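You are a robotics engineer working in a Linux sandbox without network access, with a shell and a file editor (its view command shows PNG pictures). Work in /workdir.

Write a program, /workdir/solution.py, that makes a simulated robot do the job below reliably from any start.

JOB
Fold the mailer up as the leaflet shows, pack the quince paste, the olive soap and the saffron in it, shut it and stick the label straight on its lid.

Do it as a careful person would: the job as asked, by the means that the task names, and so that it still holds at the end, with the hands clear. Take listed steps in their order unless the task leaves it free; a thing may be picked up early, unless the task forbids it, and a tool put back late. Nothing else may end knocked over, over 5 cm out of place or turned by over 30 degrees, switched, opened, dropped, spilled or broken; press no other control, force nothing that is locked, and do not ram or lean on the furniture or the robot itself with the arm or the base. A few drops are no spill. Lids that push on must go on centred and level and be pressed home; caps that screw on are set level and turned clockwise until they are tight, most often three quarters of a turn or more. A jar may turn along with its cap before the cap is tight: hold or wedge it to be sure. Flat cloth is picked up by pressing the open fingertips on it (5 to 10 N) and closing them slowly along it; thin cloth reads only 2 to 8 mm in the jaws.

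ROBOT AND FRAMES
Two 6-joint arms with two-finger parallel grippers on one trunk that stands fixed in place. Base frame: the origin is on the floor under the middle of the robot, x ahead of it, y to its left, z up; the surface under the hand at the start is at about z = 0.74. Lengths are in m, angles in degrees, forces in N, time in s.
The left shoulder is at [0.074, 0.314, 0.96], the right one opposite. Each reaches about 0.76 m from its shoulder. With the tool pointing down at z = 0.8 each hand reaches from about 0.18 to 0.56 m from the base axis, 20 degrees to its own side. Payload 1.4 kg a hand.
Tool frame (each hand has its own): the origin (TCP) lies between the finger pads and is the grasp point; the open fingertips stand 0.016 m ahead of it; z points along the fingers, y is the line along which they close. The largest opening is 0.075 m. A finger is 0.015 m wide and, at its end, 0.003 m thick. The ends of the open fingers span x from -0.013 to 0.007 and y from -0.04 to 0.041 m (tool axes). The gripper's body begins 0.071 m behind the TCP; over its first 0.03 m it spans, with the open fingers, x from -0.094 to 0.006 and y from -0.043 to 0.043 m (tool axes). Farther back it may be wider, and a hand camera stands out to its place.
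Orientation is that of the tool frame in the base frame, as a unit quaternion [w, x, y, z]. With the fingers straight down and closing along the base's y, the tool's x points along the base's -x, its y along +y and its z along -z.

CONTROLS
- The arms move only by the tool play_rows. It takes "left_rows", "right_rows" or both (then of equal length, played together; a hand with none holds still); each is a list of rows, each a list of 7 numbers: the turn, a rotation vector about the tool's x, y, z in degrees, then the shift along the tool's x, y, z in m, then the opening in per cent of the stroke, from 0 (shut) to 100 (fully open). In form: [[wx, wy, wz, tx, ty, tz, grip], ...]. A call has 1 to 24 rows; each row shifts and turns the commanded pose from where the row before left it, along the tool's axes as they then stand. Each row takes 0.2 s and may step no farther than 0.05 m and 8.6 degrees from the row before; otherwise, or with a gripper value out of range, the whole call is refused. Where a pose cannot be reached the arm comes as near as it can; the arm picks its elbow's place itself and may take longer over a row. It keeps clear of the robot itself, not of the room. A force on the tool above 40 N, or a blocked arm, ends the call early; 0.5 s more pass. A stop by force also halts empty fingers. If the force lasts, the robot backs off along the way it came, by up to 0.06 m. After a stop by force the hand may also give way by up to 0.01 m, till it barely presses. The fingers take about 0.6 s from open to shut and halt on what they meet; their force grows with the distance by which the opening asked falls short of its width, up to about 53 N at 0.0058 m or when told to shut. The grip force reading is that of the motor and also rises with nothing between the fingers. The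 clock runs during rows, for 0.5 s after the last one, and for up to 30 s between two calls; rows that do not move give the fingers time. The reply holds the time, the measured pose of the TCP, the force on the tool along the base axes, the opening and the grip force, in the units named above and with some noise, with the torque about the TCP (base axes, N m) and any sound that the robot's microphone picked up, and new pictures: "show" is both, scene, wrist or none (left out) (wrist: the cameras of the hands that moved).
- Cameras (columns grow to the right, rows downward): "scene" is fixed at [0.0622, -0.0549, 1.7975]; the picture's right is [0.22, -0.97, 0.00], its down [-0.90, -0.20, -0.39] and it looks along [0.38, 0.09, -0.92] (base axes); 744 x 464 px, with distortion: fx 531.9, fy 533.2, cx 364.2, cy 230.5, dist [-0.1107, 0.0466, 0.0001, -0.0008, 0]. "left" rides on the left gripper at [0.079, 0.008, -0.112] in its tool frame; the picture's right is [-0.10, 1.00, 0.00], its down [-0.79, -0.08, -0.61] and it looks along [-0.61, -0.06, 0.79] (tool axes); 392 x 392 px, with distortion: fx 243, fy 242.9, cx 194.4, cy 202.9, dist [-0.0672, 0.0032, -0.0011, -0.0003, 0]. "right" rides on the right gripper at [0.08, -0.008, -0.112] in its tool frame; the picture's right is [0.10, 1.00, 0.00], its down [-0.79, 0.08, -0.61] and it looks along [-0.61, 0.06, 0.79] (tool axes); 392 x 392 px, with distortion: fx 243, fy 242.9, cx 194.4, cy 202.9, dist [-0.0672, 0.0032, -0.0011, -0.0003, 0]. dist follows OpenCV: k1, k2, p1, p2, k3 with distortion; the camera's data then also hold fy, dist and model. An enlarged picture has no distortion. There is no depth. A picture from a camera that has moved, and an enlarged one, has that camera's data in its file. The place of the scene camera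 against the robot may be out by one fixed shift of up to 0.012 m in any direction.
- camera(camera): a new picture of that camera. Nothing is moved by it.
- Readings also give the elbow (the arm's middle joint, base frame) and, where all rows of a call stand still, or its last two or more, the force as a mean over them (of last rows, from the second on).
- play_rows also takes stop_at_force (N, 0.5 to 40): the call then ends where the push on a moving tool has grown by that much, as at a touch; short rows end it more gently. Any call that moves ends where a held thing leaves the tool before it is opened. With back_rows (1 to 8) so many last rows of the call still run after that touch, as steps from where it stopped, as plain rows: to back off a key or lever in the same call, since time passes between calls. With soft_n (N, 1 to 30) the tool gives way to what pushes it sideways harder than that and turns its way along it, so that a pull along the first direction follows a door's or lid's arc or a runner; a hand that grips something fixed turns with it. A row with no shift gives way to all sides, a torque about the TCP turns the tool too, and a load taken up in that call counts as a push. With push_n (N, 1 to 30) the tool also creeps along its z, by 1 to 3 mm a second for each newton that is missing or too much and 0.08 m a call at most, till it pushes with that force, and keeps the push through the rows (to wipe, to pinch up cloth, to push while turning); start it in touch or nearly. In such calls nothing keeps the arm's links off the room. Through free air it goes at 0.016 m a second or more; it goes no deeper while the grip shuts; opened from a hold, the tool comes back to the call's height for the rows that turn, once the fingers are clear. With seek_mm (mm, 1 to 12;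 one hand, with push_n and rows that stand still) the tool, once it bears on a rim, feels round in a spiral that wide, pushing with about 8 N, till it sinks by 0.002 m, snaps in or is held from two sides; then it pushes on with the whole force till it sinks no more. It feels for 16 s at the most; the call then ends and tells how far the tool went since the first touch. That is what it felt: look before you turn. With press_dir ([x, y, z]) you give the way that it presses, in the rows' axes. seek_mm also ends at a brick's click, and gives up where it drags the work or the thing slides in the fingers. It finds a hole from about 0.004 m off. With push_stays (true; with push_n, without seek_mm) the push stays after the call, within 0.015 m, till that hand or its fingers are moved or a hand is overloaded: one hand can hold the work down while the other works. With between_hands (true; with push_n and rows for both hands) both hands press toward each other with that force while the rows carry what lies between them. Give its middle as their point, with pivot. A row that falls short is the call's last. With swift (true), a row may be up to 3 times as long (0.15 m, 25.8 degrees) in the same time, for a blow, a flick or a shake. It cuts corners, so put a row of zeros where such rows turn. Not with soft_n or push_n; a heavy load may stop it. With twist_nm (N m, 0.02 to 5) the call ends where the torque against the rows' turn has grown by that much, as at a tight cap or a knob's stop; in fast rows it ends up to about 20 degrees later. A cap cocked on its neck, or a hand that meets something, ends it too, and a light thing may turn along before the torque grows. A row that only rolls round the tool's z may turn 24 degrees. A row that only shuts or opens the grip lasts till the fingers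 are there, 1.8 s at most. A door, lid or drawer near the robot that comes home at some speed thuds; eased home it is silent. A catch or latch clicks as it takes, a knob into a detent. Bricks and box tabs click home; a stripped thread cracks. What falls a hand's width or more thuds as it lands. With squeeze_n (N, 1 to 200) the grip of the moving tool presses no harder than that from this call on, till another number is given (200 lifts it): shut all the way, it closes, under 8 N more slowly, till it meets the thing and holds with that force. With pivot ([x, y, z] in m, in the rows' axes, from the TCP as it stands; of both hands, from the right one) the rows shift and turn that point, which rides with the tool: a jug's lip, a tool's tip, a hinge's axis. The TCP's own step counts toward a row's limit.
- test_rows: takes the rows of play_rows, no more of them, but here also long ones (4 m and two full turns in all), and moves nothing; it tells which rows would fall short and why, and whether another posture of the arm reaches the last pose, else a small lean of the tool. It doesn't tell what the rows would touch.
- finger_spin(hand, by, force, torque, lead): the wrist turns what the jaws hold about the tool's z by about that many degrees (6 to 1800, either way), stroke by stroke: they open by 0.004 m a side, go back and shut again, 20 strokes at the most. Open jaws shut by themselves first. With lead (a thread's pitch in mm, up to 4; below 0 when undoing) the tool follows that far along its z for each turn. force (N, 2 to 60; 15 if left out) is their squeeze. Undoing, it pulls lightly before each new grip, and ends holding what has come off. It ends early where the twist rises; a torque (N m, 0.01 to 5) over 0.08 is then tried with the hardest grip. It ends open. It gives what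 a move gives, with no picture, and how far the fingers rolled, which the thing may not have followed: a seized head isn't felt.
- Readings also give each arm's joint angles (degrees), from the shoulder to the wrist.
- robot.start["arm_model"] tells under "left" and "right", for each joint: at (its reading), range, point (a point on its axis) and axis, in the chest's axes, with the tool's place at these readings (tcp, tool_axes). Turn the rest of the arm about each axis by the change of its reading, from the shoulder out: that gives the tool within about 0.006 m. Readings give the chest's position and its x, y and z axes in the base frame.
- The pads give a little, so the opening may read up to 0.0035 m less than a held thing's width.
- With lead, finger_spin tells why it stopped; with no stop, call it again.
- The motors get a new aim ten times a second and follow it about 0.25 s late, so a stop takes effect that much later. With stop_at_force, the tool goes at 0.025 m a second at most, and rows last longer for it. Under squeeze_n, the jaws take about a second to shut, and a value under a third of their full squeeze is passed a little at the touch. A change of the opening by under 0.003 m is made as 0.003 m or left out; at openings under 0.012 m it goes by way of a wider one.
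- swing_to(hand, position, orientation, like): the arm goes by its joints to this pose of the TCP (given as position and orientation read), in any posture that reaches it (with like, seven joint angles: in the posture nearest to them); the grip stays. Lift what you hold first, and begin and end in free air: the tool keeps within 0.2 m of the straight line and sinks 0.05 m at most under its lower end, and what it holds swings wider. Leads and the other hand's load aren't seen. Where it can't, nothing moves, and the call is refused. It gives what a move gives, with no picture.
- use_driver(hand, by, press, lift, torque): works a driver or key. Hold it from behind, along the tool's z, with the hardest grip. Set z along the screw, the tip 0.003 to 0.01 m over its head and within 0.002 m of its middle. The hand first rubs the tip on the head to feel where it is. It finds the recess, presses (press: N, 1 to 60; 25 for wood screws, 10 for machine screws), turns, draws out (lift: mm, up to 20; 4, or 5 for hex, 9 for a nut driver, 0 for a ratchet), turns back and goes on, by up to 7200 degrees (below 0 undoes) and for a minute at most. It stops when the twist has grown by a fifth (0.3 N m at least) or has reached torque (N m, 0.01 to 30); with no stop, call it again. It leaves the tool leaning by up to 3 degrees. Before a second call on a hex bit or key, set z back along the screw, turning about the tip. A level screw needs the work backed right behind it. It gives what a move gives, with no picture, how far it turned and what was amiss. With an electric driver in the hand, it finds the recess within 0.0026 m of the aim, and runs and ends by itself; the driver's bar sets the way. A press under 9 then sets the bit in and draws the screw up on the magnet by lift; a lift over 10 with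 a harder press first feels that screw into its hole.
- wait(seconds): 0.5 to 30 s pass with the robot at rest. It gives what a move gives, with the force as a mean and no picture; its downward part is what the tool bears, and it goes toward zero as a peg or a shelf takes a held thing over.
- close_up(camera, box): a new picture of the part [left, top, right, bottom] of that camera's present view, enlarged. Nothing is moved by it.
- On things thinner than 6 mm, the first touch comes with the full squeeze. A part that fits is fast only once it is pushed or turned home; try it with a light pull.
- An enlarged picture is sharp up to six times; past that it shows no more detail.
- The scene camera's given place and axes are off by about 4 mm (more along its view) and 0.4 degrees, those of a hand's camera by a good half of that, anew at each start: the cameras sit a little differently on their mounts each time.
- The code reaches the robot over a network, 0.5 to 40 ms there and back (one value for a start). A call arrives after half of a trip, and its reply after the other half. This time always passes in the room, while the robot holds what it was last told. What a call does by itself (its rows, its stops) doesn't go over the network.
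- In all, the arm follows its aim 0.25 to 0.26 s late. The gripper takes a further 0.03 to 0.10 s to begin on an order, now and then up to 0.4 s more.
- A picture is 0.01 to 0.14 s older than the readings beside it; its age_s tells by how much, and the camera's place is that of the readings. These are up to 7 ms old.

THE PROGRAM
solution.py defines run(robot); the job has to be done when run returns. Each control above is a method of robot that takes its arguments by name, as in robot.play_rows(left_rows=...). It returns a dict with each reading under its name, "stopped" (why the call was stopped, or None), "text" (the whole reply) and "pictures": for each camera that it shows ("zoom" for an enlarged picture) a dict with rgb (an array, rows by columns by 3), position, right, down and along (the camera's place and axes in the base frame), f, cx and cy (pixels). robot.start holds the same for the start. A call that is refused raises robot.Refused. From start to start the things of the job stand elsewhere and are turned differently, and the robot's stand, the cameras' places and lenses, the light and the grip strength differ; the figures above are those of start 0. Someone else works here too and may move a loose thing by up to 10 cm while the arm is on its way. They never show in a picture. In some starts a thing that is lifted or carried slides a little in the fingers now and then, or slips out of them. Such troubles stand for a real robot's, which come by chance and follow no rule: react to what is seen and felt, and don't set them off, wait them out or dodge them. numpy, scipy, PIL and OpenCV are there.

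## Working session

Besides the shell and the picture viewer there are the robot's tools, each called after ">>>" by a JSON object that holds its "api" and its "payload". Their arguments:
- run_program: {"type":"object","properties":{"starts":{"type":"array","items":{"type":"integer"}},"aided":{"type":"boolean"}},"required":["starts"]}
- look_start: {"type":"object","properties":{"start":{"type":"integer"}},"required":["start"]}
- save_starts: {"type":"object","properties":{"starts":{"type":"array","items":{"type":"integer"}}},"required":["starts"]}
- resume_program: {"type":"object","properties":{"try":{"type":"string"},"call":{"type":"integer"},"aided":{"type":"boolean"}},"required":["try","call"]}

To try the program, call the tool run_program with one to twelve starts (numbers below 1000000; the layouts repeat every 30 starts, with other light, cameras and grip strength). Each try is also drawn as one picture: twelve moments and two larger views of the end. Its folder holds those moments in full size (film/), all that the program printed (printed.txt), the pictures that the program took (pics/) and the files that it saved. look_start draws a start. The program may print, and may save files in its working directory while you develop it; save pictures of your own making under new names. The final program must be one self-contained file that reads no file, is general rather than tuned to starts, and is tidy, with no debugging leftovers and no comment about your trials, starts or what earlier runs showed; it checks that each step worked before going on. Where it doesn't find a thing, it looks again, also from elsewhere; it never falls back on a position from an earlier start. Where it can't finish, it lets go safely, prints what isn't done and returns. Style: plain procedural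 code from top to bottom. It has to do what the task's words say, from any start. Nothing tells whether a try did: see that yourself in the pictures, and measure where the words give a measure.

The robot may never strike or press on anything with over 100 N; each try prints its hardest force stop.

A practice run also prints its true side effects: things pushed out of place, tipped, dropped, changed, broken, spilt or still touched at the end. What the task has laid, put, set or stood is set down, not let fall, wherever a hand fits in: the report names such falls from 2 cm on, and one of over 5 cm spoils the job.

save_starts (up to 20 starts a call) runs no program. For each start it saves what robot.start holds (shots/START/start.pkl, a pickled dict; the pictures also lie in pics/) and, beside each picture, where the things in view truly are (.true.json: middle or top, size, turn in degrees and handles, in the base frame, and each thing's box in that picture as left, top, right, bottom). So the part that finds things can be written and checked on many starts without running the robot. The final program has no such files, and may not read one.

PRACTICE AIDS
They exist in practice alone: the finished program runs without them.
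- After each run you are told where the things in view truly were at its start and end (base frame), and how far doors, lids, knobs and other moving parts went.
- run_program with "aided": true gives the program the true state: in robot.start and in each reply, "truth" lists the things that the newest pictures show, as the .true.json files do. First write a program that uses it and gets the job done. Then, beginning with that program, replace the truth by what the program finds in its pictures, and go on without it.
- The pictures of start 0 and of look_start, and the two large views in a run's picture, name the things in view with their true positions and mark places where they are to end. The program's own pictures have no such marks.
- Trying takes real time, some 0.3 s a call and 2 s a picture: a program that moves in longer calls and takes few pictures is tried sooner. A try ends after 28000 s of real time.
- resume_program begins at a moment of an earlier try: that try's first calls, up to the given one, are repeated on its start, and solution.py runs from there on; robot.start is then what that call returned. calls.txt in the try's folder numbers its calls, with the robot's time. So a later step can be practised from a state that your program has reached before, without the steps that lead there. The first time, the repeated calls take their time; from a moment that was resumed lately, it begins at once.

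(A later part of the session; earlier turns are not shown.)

```bash
cd /workdir; ls runs | tail -20
```

```text
116_start245
116_start247
116_start64
116_start96
117_start234
118_start234
119_start244
120_start243
121_start234
121_start243
121_start244
121_start248
121_start249
121_start250
121_start251
121_start252
121_start253
121_start254
121_start255
121_start64
```

```bash
cd /workdir; cat src/7_close.py
```

```text
# ---------------------------------------------------------------- packing and shutting

LID_HINGE = np.array([0.053, 0.065])
LID_LENGTH = 0.1047
BOX = (0.19, 0.115, 0.066)


def pack_cartons():
    """The quince paste pushes the soap over to the left, and the saffron pushes both."""
    hand_over("right", level(0.40, 0.12, -112), x=0.045, wall=90)
    let_go()
    park()
    for name, xs in zip(CARTONS, ((-0.032, -0.032, -0.032), (0.026, 0.026, 0.006), (0.048, 0.056, 0.044))):
        if not inside(name):
            S["things"].update(mailer=(S["M"], BOX), lid=(S["M"] @ shift(0.075 * Y), (0.28, 0.04, 0.23)))
            pack(name, xs)


def lid_frame(panel, **angles):
    """Where the flat blank's frame lies for the lid or a flap of it, the back wall being upright."""
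    return S["M"] @ panel_frames({**S["angles"], "back": 91, **angles})[panel]


def wing_axes(hand):
    s, (c, d) = SIGN[hand], cos_sin(50)
    return tool_axes([-s * d, -c, 0], s * X)


def break_wing(hand):
    """Pinches a wing and rolls it in: while its crease is whole, a push would rather bend the lid."""
    wing = f"{hand} wing"

    def grip(angle):
        return lid_frame(wing, **{wing: angle}) @ frame(wing_axes(hand), [0.114 * SIGN[hand], 0.17, 0])
    start = S["angles"][wing]
    fly(hand, backed(grip(start), 0.06), gap=0.036)
    go(hand, grip(start), step=0.02)
    go(hand, grip(start), gap=0.0, squeeze_n=200, hold=1)
    require(opening(hand) > 0.001, f"the {wing} is not between the fingers")
    go(hand, [grip(angle) for angle in np.linspace(start, 72, 7)[1:]], turn=6, hold=3)
    go(hand, [grip(55), grip(38)], turn=7)
    go(hand, [(grip(38), NO_FORCE, 0.03)] * 2 + [backed(grip(38), 0.055)], step=0.02)


def push_wing(hand):
    """Pushes a wing in with one finger and squeezes it flat on the lid, so that it springs back to square."""
    s, held, lid, R = SIGN[hand], aimed(OTHER[hand]), lid_frame("lid"), wing_axes(hand)

    def tip(angle, gap, force=0.0):
        (c, d), radius = cos_sin(angle), np.interp(angle, [60, 110], [0.034, 0.042])
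        depth = radius * d + np.interp(angle, [0, 20, 50, 90, 140], [-0.005, 0.004, 0.002, 0.001, 0.004])
        point = [s * (0.0865 + radius * c + 0.0015 * d), np.interp(angle, [40, 80], [0.166, 0.176]), depth - gap / 2]
        return lid @ frame(R, point), S["M"][:3, :3].T @ lid[:3, :3] @ [-s * force * d, 0, force * c], gap
    if S["angles"][f"{hand} wing"] < 25:
        break_wing(hand)
    start = tip(0, 0.03)[0]
    fly(hand, shifted(backed(start, 0.03), [0.01 * s, 0, 0.02]), gap=0.03)
    go(hand, start, (held, -16 * UP), step=0.02)
    go(hand, [tip(25, 0.045), tip(45, 0.06, 0.8), tip(58, 0.07, 1.4),
              *(tip(angle, 0.07, 2) for angle in (72, 85, 100, 115, 130))], feel=hand)
    go(hand, [tip(140, 0.056, 1.5), (lid @ frame(R, [0.046 * s, 0.178, 0.005]), -s * X, 0.0)], step=0.003, hold=3,
       squeeze_n=200)
    pause(3)
    go(hand, [tip(140, 0.056)] + [tip(angle, 0.07) for angle in (120, 100, 80)])
    go(hand, shifted(backed(aimed(hand), 0.04), [0.02 * s, 0, 0.02]), (held, -8 * UP), step=0.03)
    fly(hand, standby(hand), gap=0.0, hold=1)


def fold_wings():
    for hand, goal, grip in (("left", level(0.41, 0.07, -78), dict(x=0.045)),
                             ("right", level(0.41, 0.10, -98), dict(x=0.04, lean=1.1, height=0.045))):
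        if S["angles"].get(f"{hand} wing", 0) < 86:
            hand_over(OTHER[hand], goal, wall=89.5, **grip)
            see()
            fold(f"{hand} wing", 98, 86, lambda: push_wing(hand), tries=2)


def on_tuck(lid, tuck, x=0.04, radius=0.038):
    """The right hand's pose that pinches the tuck flap from its right corner."""
    c, d = cos_sin(42)
    return lid_frame("tuck", lid=lid, tuck=tuck) @ frame(tool_axes([-d, -c, 0], X), [x, 0.2237 + radius, 0])


def bend_tuck():
    """Pinches the tuck flap and rolls it in past square; the right hand keeps it there."""
    lid, tuck = S["angles"]["lid"], S["angles"]["tuck"] + 3
    start = on_tuck(lid, tuck)
    fly("right", backed(start, 0.07), gap=0.052)
    go("right", start, step=0.02)
    go("right", start, gap=0.0, squeeze_n=200, hold=1)
    require(opening("right") > 0.001, "the tuck flap is not between the fingers")
    go("right", [(on_tuck(np.interp(t, [0, 0.7], [lid, -21]), tuck + t * (108 - tuck)),
                  min(3 * t, 1) * (2 * Y - 6 * UP)) for t in np.linspace(0, 1, 13)[1:]], step=0.01, turn=6)


def ridge_axes(lid):
    return leaning(-1, 45, np.interp(lid, [-20, 0, 25, 50, 62, 80, 90], [10, 7, -6, -22, -25, 0, 5]), 0)


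def astride_ridge(lid, tuck, radius, force, extra=0.0):
    """The left jaws over the ridge of lid and tuck flap: one finger on the flap at this radius, one behind the lid."""
    m, n, R = np.array(cos_sin(lid)), np.array(cos_sin(lid + tuck)), ridge_axes(lid)
    p = LID_HINGE + LID_LENGTH * np.array([-m[1], m[0]]) + radius * np.array([-n[1], n[0]]) + CARD / 2 * n
    gap = min(((LID_HINGE - p) @ m + CARD / 2) / abs(R[1:, 1] @ m) + extra, STROKE)
    return finger(S["M"] @ frame(R, [-0.012, *p]), 0.006, -np.sign(R[1, 1]) * gap / 2), np.array([0, *force]), gap


def on_lid(lid, force, gap=0.044):
    """The left hand's rear finger on the lid near the ridge."""
    m, R = np.array(cos_sin(lid)), ridge_axes(lid)
    p = LID_HINGE + (LID_LENGTH - 0.033) * np.array([-m[1], m[0]]) + CARD / 2 * m
    return finger(S["M"] @ frame(R, [-0.012, *p]), 0.006, np.sign(R[1, 1]) * gap / 2), -force * UP, gap


def take_over_tuck():
    """The left jaws come down over the ridge and keep the flap bent, and the right hand leaves."""
    first = astride_ridge(-17, 106, 0.047, (0, 0), 0.016)
    fly("left", [S["M"] @ frame(leaning(-1, 40, -12, 0), [-0.1, -0.02, 0.2]), shifted(first[0], [-0.03, 0, 0.025])],
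        gap=0.068)
    go("left", [first, astride_ridge(-17, 110, 0.047, (0.2, -4), 0.008)])
    go("right", aimed("right"))
    go("right", aimed("right"), gap=0.012, hold=1)
    go("right", [on_tuck(-21, 105, 0.05, 0.07), on_tuck(-21, 95, 0.08, 0.085)], step=0.015)
    fly("right", standby("right"))


def lower_lid():
    """Swings the lid down till the tuck flap is inside the front wall."""
    go("left", [astride_ridge(*key) for key in (
        (-10, 114, 0.047, (0.5, -4.8), 0.002), (0, 114, 0.047, (0.6, -4.6)), (12, 114, 0.047, (0.6, -4.5)),
        (25, 114, 0.047, (1, -4.5)), (38, 114, 0.047, (1.2, -4.2)), (50, 114, 0.047, (1.5, -4)),
        (56, 114, 0.046, (1.5, -4)), (63, 114, 0.044, (1.5, -4.2)))], step=0.005, hold=1)
    go("left", [on_lid(72, 4.5), on_lid(80, 4.5), on_lid(90, 5)], step=0.004)


def press_lid():
    """Presses the lid home; while it stops short, it is worked to either side in turn."""
    home, _, gap = on_lid(90, 0)
    for sideways in (0, 3, -3, 4, -4, 5, -5, 5, -5):
        go("left", [(home, -4 * UP, gap), (home, sideways * X - 10 * UP, gap)], hold=5)
        if pose("left")[2, 3] < home[2, 3] + 0.003:
            break
        go("left", [(home, -2 * UP, gap), raised(home, 0.016)])
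    go("left", [aimed("left"), raised(home, 0.02), shifted(home, [0, -0.02, 0.09])])


def shut_lid():
    if S["angles"]["lid"] > 70:
        fly("left", shifted(on_lid(75, 0)[0], [0, -0.02, 0.06]), gap=0.044)
        go("left", on_lid(75, 0))
    else:
        if S["held"] and S["held"][0] == "left":
            carry(level(0.41, 0.10, -90))
        else:
            hand_over("left", level(0.41, 0.10, -90), x=0.04, lean=1.1, wall=89.5, height=0.045)
        see()
        bend_tuck()
        let_go()
        take_over_tuck()
        lower_lid()
    press_lid()
    stand_by()
    S["angles"]["tuck"] = 88
    see({"lid": 88})
    require(S["angles"]["lid"] > 86, "the lid doesn't stay shut")
    S["things"]["mailer"] = S["M"], BOX
    S["things"].pop("lid", None)


# ---------------------------------------------------------------- the label

LABEL_PLACE = np.array([0.017, 0.0, 0.064])


def label_grip(pitch, turn):
    """The hand's pose on the label's free end, in the label's frame; it is pitched, then turned in the jaws' plane."""
    return frame(rot(X, -pitch) @ rot(UP, turn) @ tool_axes(Y, X), [0, -0.029, 0.003])


def laying(turn, slope, pitch, height=0.0):
    """The hand's pose with the label's far end over its place on the lid and its near end raised by the slope."""
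    far = LABEL_PLACE + [0, 0.042, height]
    return S["M"] @ frame(label_grip(pitch, turn)[:3, :3], far + rot(X, -slope) @ (-0.071 * Y))


def label_near(L, least):
    """The label's pose if the scene camera shows that share of it near L, else None."""
    seen = fit_thing("label", scene_of(apply(L, corners(SIZES["label"])), 0.04), L, least)
    return seen and seen[0]


def take_label():
    """Pinches the end that overhangs the feeder and peels the label off; returns the hand's turn on it."""
    L = find("label")
    grips = [(pitch, turn) for pitch in (30, 40, 50) for turn in (-15, 0, -25, 15)]

    def awkwardness(grip):
        way = [L @ shift([0, -back, up]) @ label_grip(*grip)
               for back, up in ((0.02, 0.1), (0.03, 0.03), (0, 0), (0, 0.11))]
        miss = max(best_joints("right", T)[1] for T in (*way, laying(grip[1], 30, 30, 0.05), laying(grip[1], 8, 26)))
        elbow = best_joints("right", way[2])[0][2]
        return max(miss, 0.2), not fits("right", way[2], 0.03, but=["label", "feeder"]), -min(elbow, 35)
    pitch, turn = min(grips, key=awkwardness)

    def moved(back, up):
        return L @ shift([0, -back, up]) @ label_grip(pitch, turn)
    fly("right", [moved(0.02, 0.1), moved(0.03, 0.03)], gap=0.034)
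    go("right", [moved(0.022, 0), moved(0, 0)], step=0.01, hold=6, feel="right")
    stay("right", 0.0, squeeze_n=15, hold=2)
    go("right", [moved(-0.003, 0.012), moved(-0.008, 0.03), moved(-0.01, 0.055)], step=0.004)
    go("right", moved(0, 0.11), step=0.015)
    fly("right", laying(turn, 30, 30, 0.05), hold=3)
    require(label_near(L, 0.75) is None, "the label stays on its feeder")
    return turn


def undoing_slip(turn):
    """The move that makes up for it if the label, which droops from the fingers, has clearly slid in them."""
    due = raised(pose("right") @ np.linalg.inv(label_grip(0, turn)) @ hinge(-0.029 * Y, X, -6), 0.002)
    flat, seen = level(*due[:2, 3], yaw_of(due)), label_near(due, 0.55)
    slip = np.eye(4) if seen is None else np.linalg.inv(flat) @ seen
    aside, askew = slip[0, 3], yaw_of(slip)
    return flat @ level(-aside * (abs(aside) > 0.008), 0, -askew * (abs(askew) > 4), 0) @ np.linalg.inv(flat)


def lay_label(turn):
    """Lays the label down from its far end on; the left hand keeps it there while the right slides off the glue."""
    down = [laying(turn, 30, 30, 0.025)] * 4 + [laying(turn, slope, max(slope, 26)) for slope in (30, 20, 12, 8)]
    go("right", list(undoing_slip(turn) @ down), step=0.004, hold=1, feel="right")
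    press("left", LABEL_PLACE + 0.016 * Y, [0.6, -0.25, -0.8], 7, (0, 0, 0.04), camera=0.3 * Y - X)
    end = aimed("right")
    go("right", end, gap=0.006, hold=2)
    go("right", [shifted(end, [0, -0.016, 0.002]), shifted(end, [0, -0.026, 0.004])], step=0.004)
    unpress("left", (-0.05, 0.02, 0.04))
    go("right", [shifted(end, [0.01, -0.028, 0.025]), shifted(end, [0.1, -0.01, 0.06])], step=0.02)
    fly("right", parked("right"))


def press_label():
    """Dabs the label down along its whole length."""
    def over(y, height):
        return finger(at(LABEL_PLACE + [0, y, height], [0.05, 0.25, -1], -Y), x=0.006)
    fly("left", over(0.012, 0.02), gap=0.03)
    for y in (0.012, -0.001, -0.013, -0.025, -0.037, 0.025, 0.037):
        dab = [(over(y, -0.001), -8 * UP)] * 3
        go("left", [over(y, 0.008), over(y, 0.002), over(y, 0), *dab, over(y, 0), over(y, 0.008)], step=0.012)
    go("left", over(0, 0.05), step=0.02)
    park()


def stick_label():
    place = S["M"] @ shift(LABEL_PLACE)
    park()
    if label_near(place, 0.6) is None:
        lay_label(take_label())
    press_label()
    seen = label_near(place, 0.6)
    if seen is None:
        fly("left", standby("left"), hold=1)
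        seen, _ = fit_thing("label", snapshot("left"), place, 0.6) or (None, None)
        park()
    require(seen is not None, "the label is not on the lid")
    require(apart(seen, place)[1] < 6, "the label is askew")
```

```bash
cd /workdir; /tmp/g 121_start254 1090 1150
```

```text
1091 push_wing:1926 |l p[-38,-55,43] e[0,-3,-2] F[-1,-2,5] g2/55 |r p[147,67,163] e[2,0,-4] F[-2,2,-2] g70 |M(408,104,-97.7) t0 ba90 fr90 LBE90 LFE90 LI98 LO90 LT81 LW100 li-13 RBE90 RFE90 R
1093 push_wing:1927 |r p[243,-39,170] e[1,-1,0] F[0,3,0] g0/42 |M(408,104,-97.7) t0 ba90 fr90 LBE90 LFE90 LI98 LO90 LT81 LW100 li-13 RBE90 RFE90 RI95 RO90 RT85 RW100 tu7
1098 carry:1689 |l p[-26,-62,42] e[0,-3,-3] F[-1,0,10] g2/55 |M(409,102,-89.7) t0 ba90 fr90 LBE90 LFE90 LI98 LO90 LT81 LW100 li-13 RBE90 RFE90 RI95 RO90 RT85 RW100 tu7
1103 bend_tuck:1949 |r p[87,67,253] e[1,1,-5] F[4,-8,-5] g52 |M(409,102,-89.7) t0 ba90 fr90 LBE90 LFE90 LI98 LO90 LT81 LW100 li-13 RBE90 RFE90 RI95 RO90 RT85 RW100 tu14
1105 bend_tuck:1950 |r p[42,70,201] e[2,0,-4] F[1,0,1] g52 |M(409,102,-89.7) t0 ba90 fr90 LBE90 LFE90 LI98 LO90 LT81 LW100 li-13 RBE90 RFE90 RI95 RO90 RT85 RW100 tu14
1107 bend_tuck:1951 |r p[41,73,202] e[1,3,-4] F[0,3,3] g2/55 |M(409,102,-89.7) t0 ba91 fr90 LBE90 LFE90 LI98 LO90 LT81 LW100 li-11 RBE90 RFE90 RI95 RO90 RT85 RW100 tu15
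1109 bend_tuck:1953 |r p[43,52,169] e[3,1,4] F[1,-3,11] g2/55 |M(409,102,-89.7) t0 ba91 fr90 LBE90 LFE90 LI98 LO90 LT81 LW100 li-13 RBE90 RFE90 RI95 RO90 RT85 RW100 tu104
1111 let_go:1696 |l p[-38,-57,43] e[0,1,-2] F[-2,2,-2] g2/56 |M(409,102,-89.7) t0 ba91 fr90 LBE90 LFE90 LI98 LO90 LT81 LW100 li-13 RBE90 RFE90 RI95 RO90 RT85 RW100 tu103
1113 let_go:1697 |l p[-37,-54,48] e[1,4,3] F[0,1,-1] g19 |M(409,102,-89.7) t1 ba91 fr90 LBE90 LFE90 LI98 LO90 LT81 LW100 li-13 RBE90 RFE90 RI95 RO90 RT85 RW100 tu103
1115 let_go:1698 |l p[-82,-57,88] e[0,1,2] F[0,-1,-3] g19 |M(409,102,-89.7) t1 ba91 fr90 LBE90 LFE90 LI98 LO90 LT81 LW100 li-13 RBE90 RFE90 RI95 RO90 RT85 RW100 tu104
1117 take_over_tuck:1979 |l p[-36,67,191] e[2,-1,0] F[-1,-9,-3] g68 |M(409,102,-89.7) t1 ba88 fr90 LBE90 LFE90 LI98 LO90 LT81 LW100 li-12 RBE90 RFE90 RI95 RO90 RT85 RW100 tu104
1119 take_over_tuck:1981 |l p[-7,68,167] e[0,4,3] F[-1,7,10] g54 |M(409,102,-89.7) t1 ba88 fr90 LBE90 LFE90 LI98 LO90 LT81 LW100 li-12 RBE90 RFE90 RI95 RO90 RT85 RW100 tu104
1121 take_over_tuck:1982 |r p[42,50,167] e[2,0,2] F[-2,1,0] g2/55 |M(409,102,-89.7) t1 ba88 fr90 LBE90 LFE90 LI98 LO90 LT81 LW100 li-12 RBE90 RFE90 RI95 RO90 RT85 RW100 tu104
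1123 take_over_tuck:1983 |r p[41,50,171] e[1,0,7] F[2,-1,-2] g12 |M(409,101,-89.7) t4 ba88 fr90 LBE90 LFE90 LI98 LO90 LT81 LW100 li-7 RBE90 RFE90 RI95 RO90 RT85 RW100 tu103
1125 take_over_tuck:1984 |r p[80,6,186] e[0,0,1] F[-3,2,-4] g12 |M(409,101,-89.7) t0 ba90 fr90 LBE90 LFE90 LI98 LO90 LT81 LW100 li-9 RBE90 RFE90 RI95 RO90 RT85 RW100 tu106
1127 take_over_tuck:1985 |r p[235,-73,170] e[0,-1,0] F[-1,-1,-1] g12 |M(409,101,-89.7) t0 ba90 fr90 LBE90 LFE90 LI98 LO90 LT81 LW100 li-9 RBE90 RFE90 RI95 RO90 RT85 RW100 tu108
1129 lower_lid:1990 |l p[-8,-15,109] e[-1,3,5] F[-1,1,4] g51/5 |M(412,100,-89.7) t0 ba91 fr90 LBE90 LFE90 LI98 LO90 LT81 LW99 li42 RBE90 RFE90 RI95 RO90 RT85 RW100 tu115
1131 lower_lid:1990 |l p[-4,-2,101] e[4,18,18] F[-2,-2,10] g58/27 |M(425,95,-88.7) t0 ba90 fr90 LBE90 LFE90 LI98 LO90 LT81 LW99 li44 RBE90 RFE90 RI95 RO90 RT85 RW100 tu115
1133 lower_lid:1994 |l p[-3,30,112] e[5,70,40] F[-4,-2,14] g58/54 |M(427,96,-89.7) t20 ba90 fr90 LBE90 LFE90 LI98 LO90 LT81 LW99 li47 RBE90 RFE90 RI95 RO90 RT85 RW100 tu115
1135 press_lid:2001 |l p[-2,30,109] e[5,70,37] F[-2,2,16] g58/54 |M(428,96,-89.7) t22 ba90 fr90 LBE90 LFE90 LI98 LO90 LT81 LW99 li51 RBE90 RFE90 RI95 RO90 RT85 RW100 tu115
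1137 press_lid:2004 |l p[-4,11,120] e[4,52,32] F[0,2,3] g58/54 |M(423,96,-89.7) t0 ba90 fr90 LBE90 LFE90 LI98 LO90 LT81 LW99 li23 RBE90 RFE90 RI95 RO90 RT85 RW100 tu115
1139 press_lid:2001 |l p[-2,36,107] e[6,76,34] F[-5,3,14] g58/54 |M(430,95,-89.7) t28 ba90 fr90 LBE90 LFE90 LI98 LO90 LT81 LW99 li58 RBE90 RFE90 RI95 RO90 RT85 RW100 tu115
1141 press_lid:2004 |l p[-4,9,120] e[4,49,31] F[-2,-1,4] g58/54 |M(422,95,-90.7) t0 ba90 fr90 LBE90 LFE90 LI98 LO90 LT81 LW99 li23 RBE90 RFE90 RI95 RO90 RT85 RW100 tu115
1143 press_lid:2001 |l p[5,48,119] e[13,89,46] F[1,1,2] g57/54 |M(464,88,-90.7) t1 ba90 fr90 LBE90 LFE90 LI98 LO90 LT81 LW99 li32 RBE90 RFE90 RI95 RO90 RT85 RW100 tu115
  !! 1143 press_lid:2001 stopped in row 8 (left hand): the arm was blocked; the commanded pose is now the measured one  
1145 settle:267 |M(464,88,-90.7) t1 ba90 fr90 LBE90 LFE90 LI98 LO90 LT81 LW99 li32 RBE90 RFE90 RI95 RO90 RT85 RW100 tu115
1147 withdraw:2163 |l p[-1,45,112] e[-2,-1,-2] F[0,-1,2] g71 |M(465,89,-91.7) t0 ba90 fr90 LBE90 LFE90 LI98 LO90 LT81 LW99 li32 RBE90 RFE90 RI95 RO90 RT85 RW99 tu91
1149 withdraw:2163 |l p[-43,35,152] e[1,0,1] F[1,0,-3] g71 |M(465,89,-91.7) t0 ba90 fr90 LBE90 LFE90 LI98 LO90 LT81 LW99 li30 RBE90 RFE90 RI95 RO90 RT85 RW99 tu68
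```

```bash
cd /workdir; for s in 253 255 252 251; do echo == $s; grep -E "take_over_tuck:1985|lower_lid|press_lid" runs/121_start$s/log.txt | cut -c10-200 | head -8; done; ls runs/121_start254 runs/121_start254/film; grep -n "@112[79]\|@113[13]" runs/121_start254/log.txt | head; cat /tmp/g
```

```text
== 253
d() @993-1001 1013s M(413,100,-88.8) t0 mine[-4.6,-4.1,-0.5] ba91 fr89 LBE90 LFE90 LI99 LO90 LT80 LW100 li91 RBE90 RFE90 RI99 RO90 RT81 RW99 tu88
d() @1001-1005 1019s M(413,100,-88.8) t0 mine[-4.6,-4.1,-0.5] ba91 fr89 LBE90 LFE90 LI99 LO90 LT80 LW100 li91 RBE90 RFE90 RI99 RO90 RT81 RW99 tu88
== 255
d() @1017-1025 1002s M(411,101,-87.4) t0 mine[-0.2,-2.9,-2.6] ba91 fr89 LBE90 LFE90 LI99 LO90 LT80 LW100 li91 RBE90 RFE90 RI98 RO90 RT82 RW99 tu88
d() @1025-1029 1008s M(411,101,-87.4) t0 mine[-0.2,-2.9,-2.6] ba91 fr89 LBE90 LFE90 LI99 LO90 LT80 LW100 li91 RBE90 RFE90 RI98 RO90 RT82 RW99 tu88
== 252
d() @1011-1019 1019s M(409,99,-88.3) t0 mine[-1.5,-1.3,-1.9] ba91 fr89 LBE90 LFE90 LI102 LO90 LT77 LW99 li91 RBE90 RFE90 RI99 RO90 RT80 RW99 tu88
d() @1019-1023 1025s M(409,99,-88.3) t0 mine[-1.5,-1.3,-1.9] ba91 fr89 LBE90 LFE90 LI102 LO90 LT77 LW99 li91 RBE90 RFE90 RI99 RO90 RT80 RW99 tu88
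== 251
d() @1067-1075 1081s M(410,99,-89.9) t0 mine[-0.8,-1.5,-0.2] ba91 fr89 LBE90 LFE90 LI99 LO90 LT81 LW99 li91 RBE90 RFE90 RI98 RO90 RT81 RW99 tu88
d() @1075-1079 1087s M(410,99,-89.9) t0 mine[-0.8,-1.5,-0.2] ba91 fr89 LBE90 LFE90 LI99 LO90 LT81 LW99 li91 RBE90 RFE90 RI98 RO90 RT81 RW99 tu88
runs/121_start254:
S0.pkl
S1034.pkl
S1047.pkl
S1053.pkl
S1058.pkl
S1096.pkl
S1101.pkl
S1115.pkl
S1127.pkl
S1133.pkl
S1143.pkl
S1144.pkl
S1172.pkl
S1179.pkl
S1185.pkl
S1193.pkl
S1194.pkl
S1217.pkl
S1224.pkl
S1230.pkl
S1238.pkl
S1239.pkl
S1260.pkl
S138.pkl
S141.pkl
S153.pkl
S165.pkl
S177.pkl
S189.pkl
S233.pkl
S256.pkl
S279.pkl
S302.pkl
S320.pkl
S352.pkl
S36.pkl
S380.pkl
S386.pkl
S388.pkl
S401.pkl
S407.pkl
S412.pkl
S454.pkl
S492.pkl
S498.pkl
S526.pkl
S569.pkl
S582.pkl
S588.pkl
S593.pkl
S633.pkl
S671.pkl
S677.pkl
S705.pkl
S742.pkl
S755.pkl
S761.pkl
S771.pkl
S801.pkl
S823.pkl
S855.pkl
S879.pkl
S954.pkl
S978.pkl
S985.pkl
S991.pkl
S996.pkl
calls.txt
calls_log.txt
film
film.png
log.pkl
log.txt
pics
printed.txt
shots.pkl
solution.py

runs/121_start254/film:
00_0s.png
01_39s.png
02_88s.png
03_126s.png
04_206s.png
05_292s.png
06_455s.png
07_629s.png
08_778s.png
09_915s.png
10_1129s.png
11_1253s.png
115:.lower_lid() @1127-1133 1110s M(427,96,-89.7) t20 mine[-4.8,-17.8,0.1] ba90 fr90 LBE90 LFE90 LI98 LO90 LT81 LW99 li47 RBE90 RFE90 RI95 RO90 RT85 RW100 tu115
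117:.press_lid() @1133-1143 TROUBLE stopped in row 8 (left hand): the arm was blocked; the commanded pose is now the measured one M(464,88,-90.7) t1 mine[-11.8,-55.0,1.1] ba90 fr90 LBE90 LFE90 LI98 LO90 LT81 LW99 li32 RBE90 RFE90 RI95 RO90 RT85 RW100 tu115
#!/bin/bash
# /tmp/g run a b [sed-expr] : compact calls
awk -v a=$2 -v b=$3 '($1>=a && $1<=b)|| ($2>=a && $2<=b && $1=="!!")' /workdir/runs/$1/calls_log.txt | grep -v " pause:" | sed -E "s/ mine\S+//; s/ [0-9]+s ([a-z_]+):/ \1:/; ${4:-s/zzz//}" | cut -c1-${5:-190}
```

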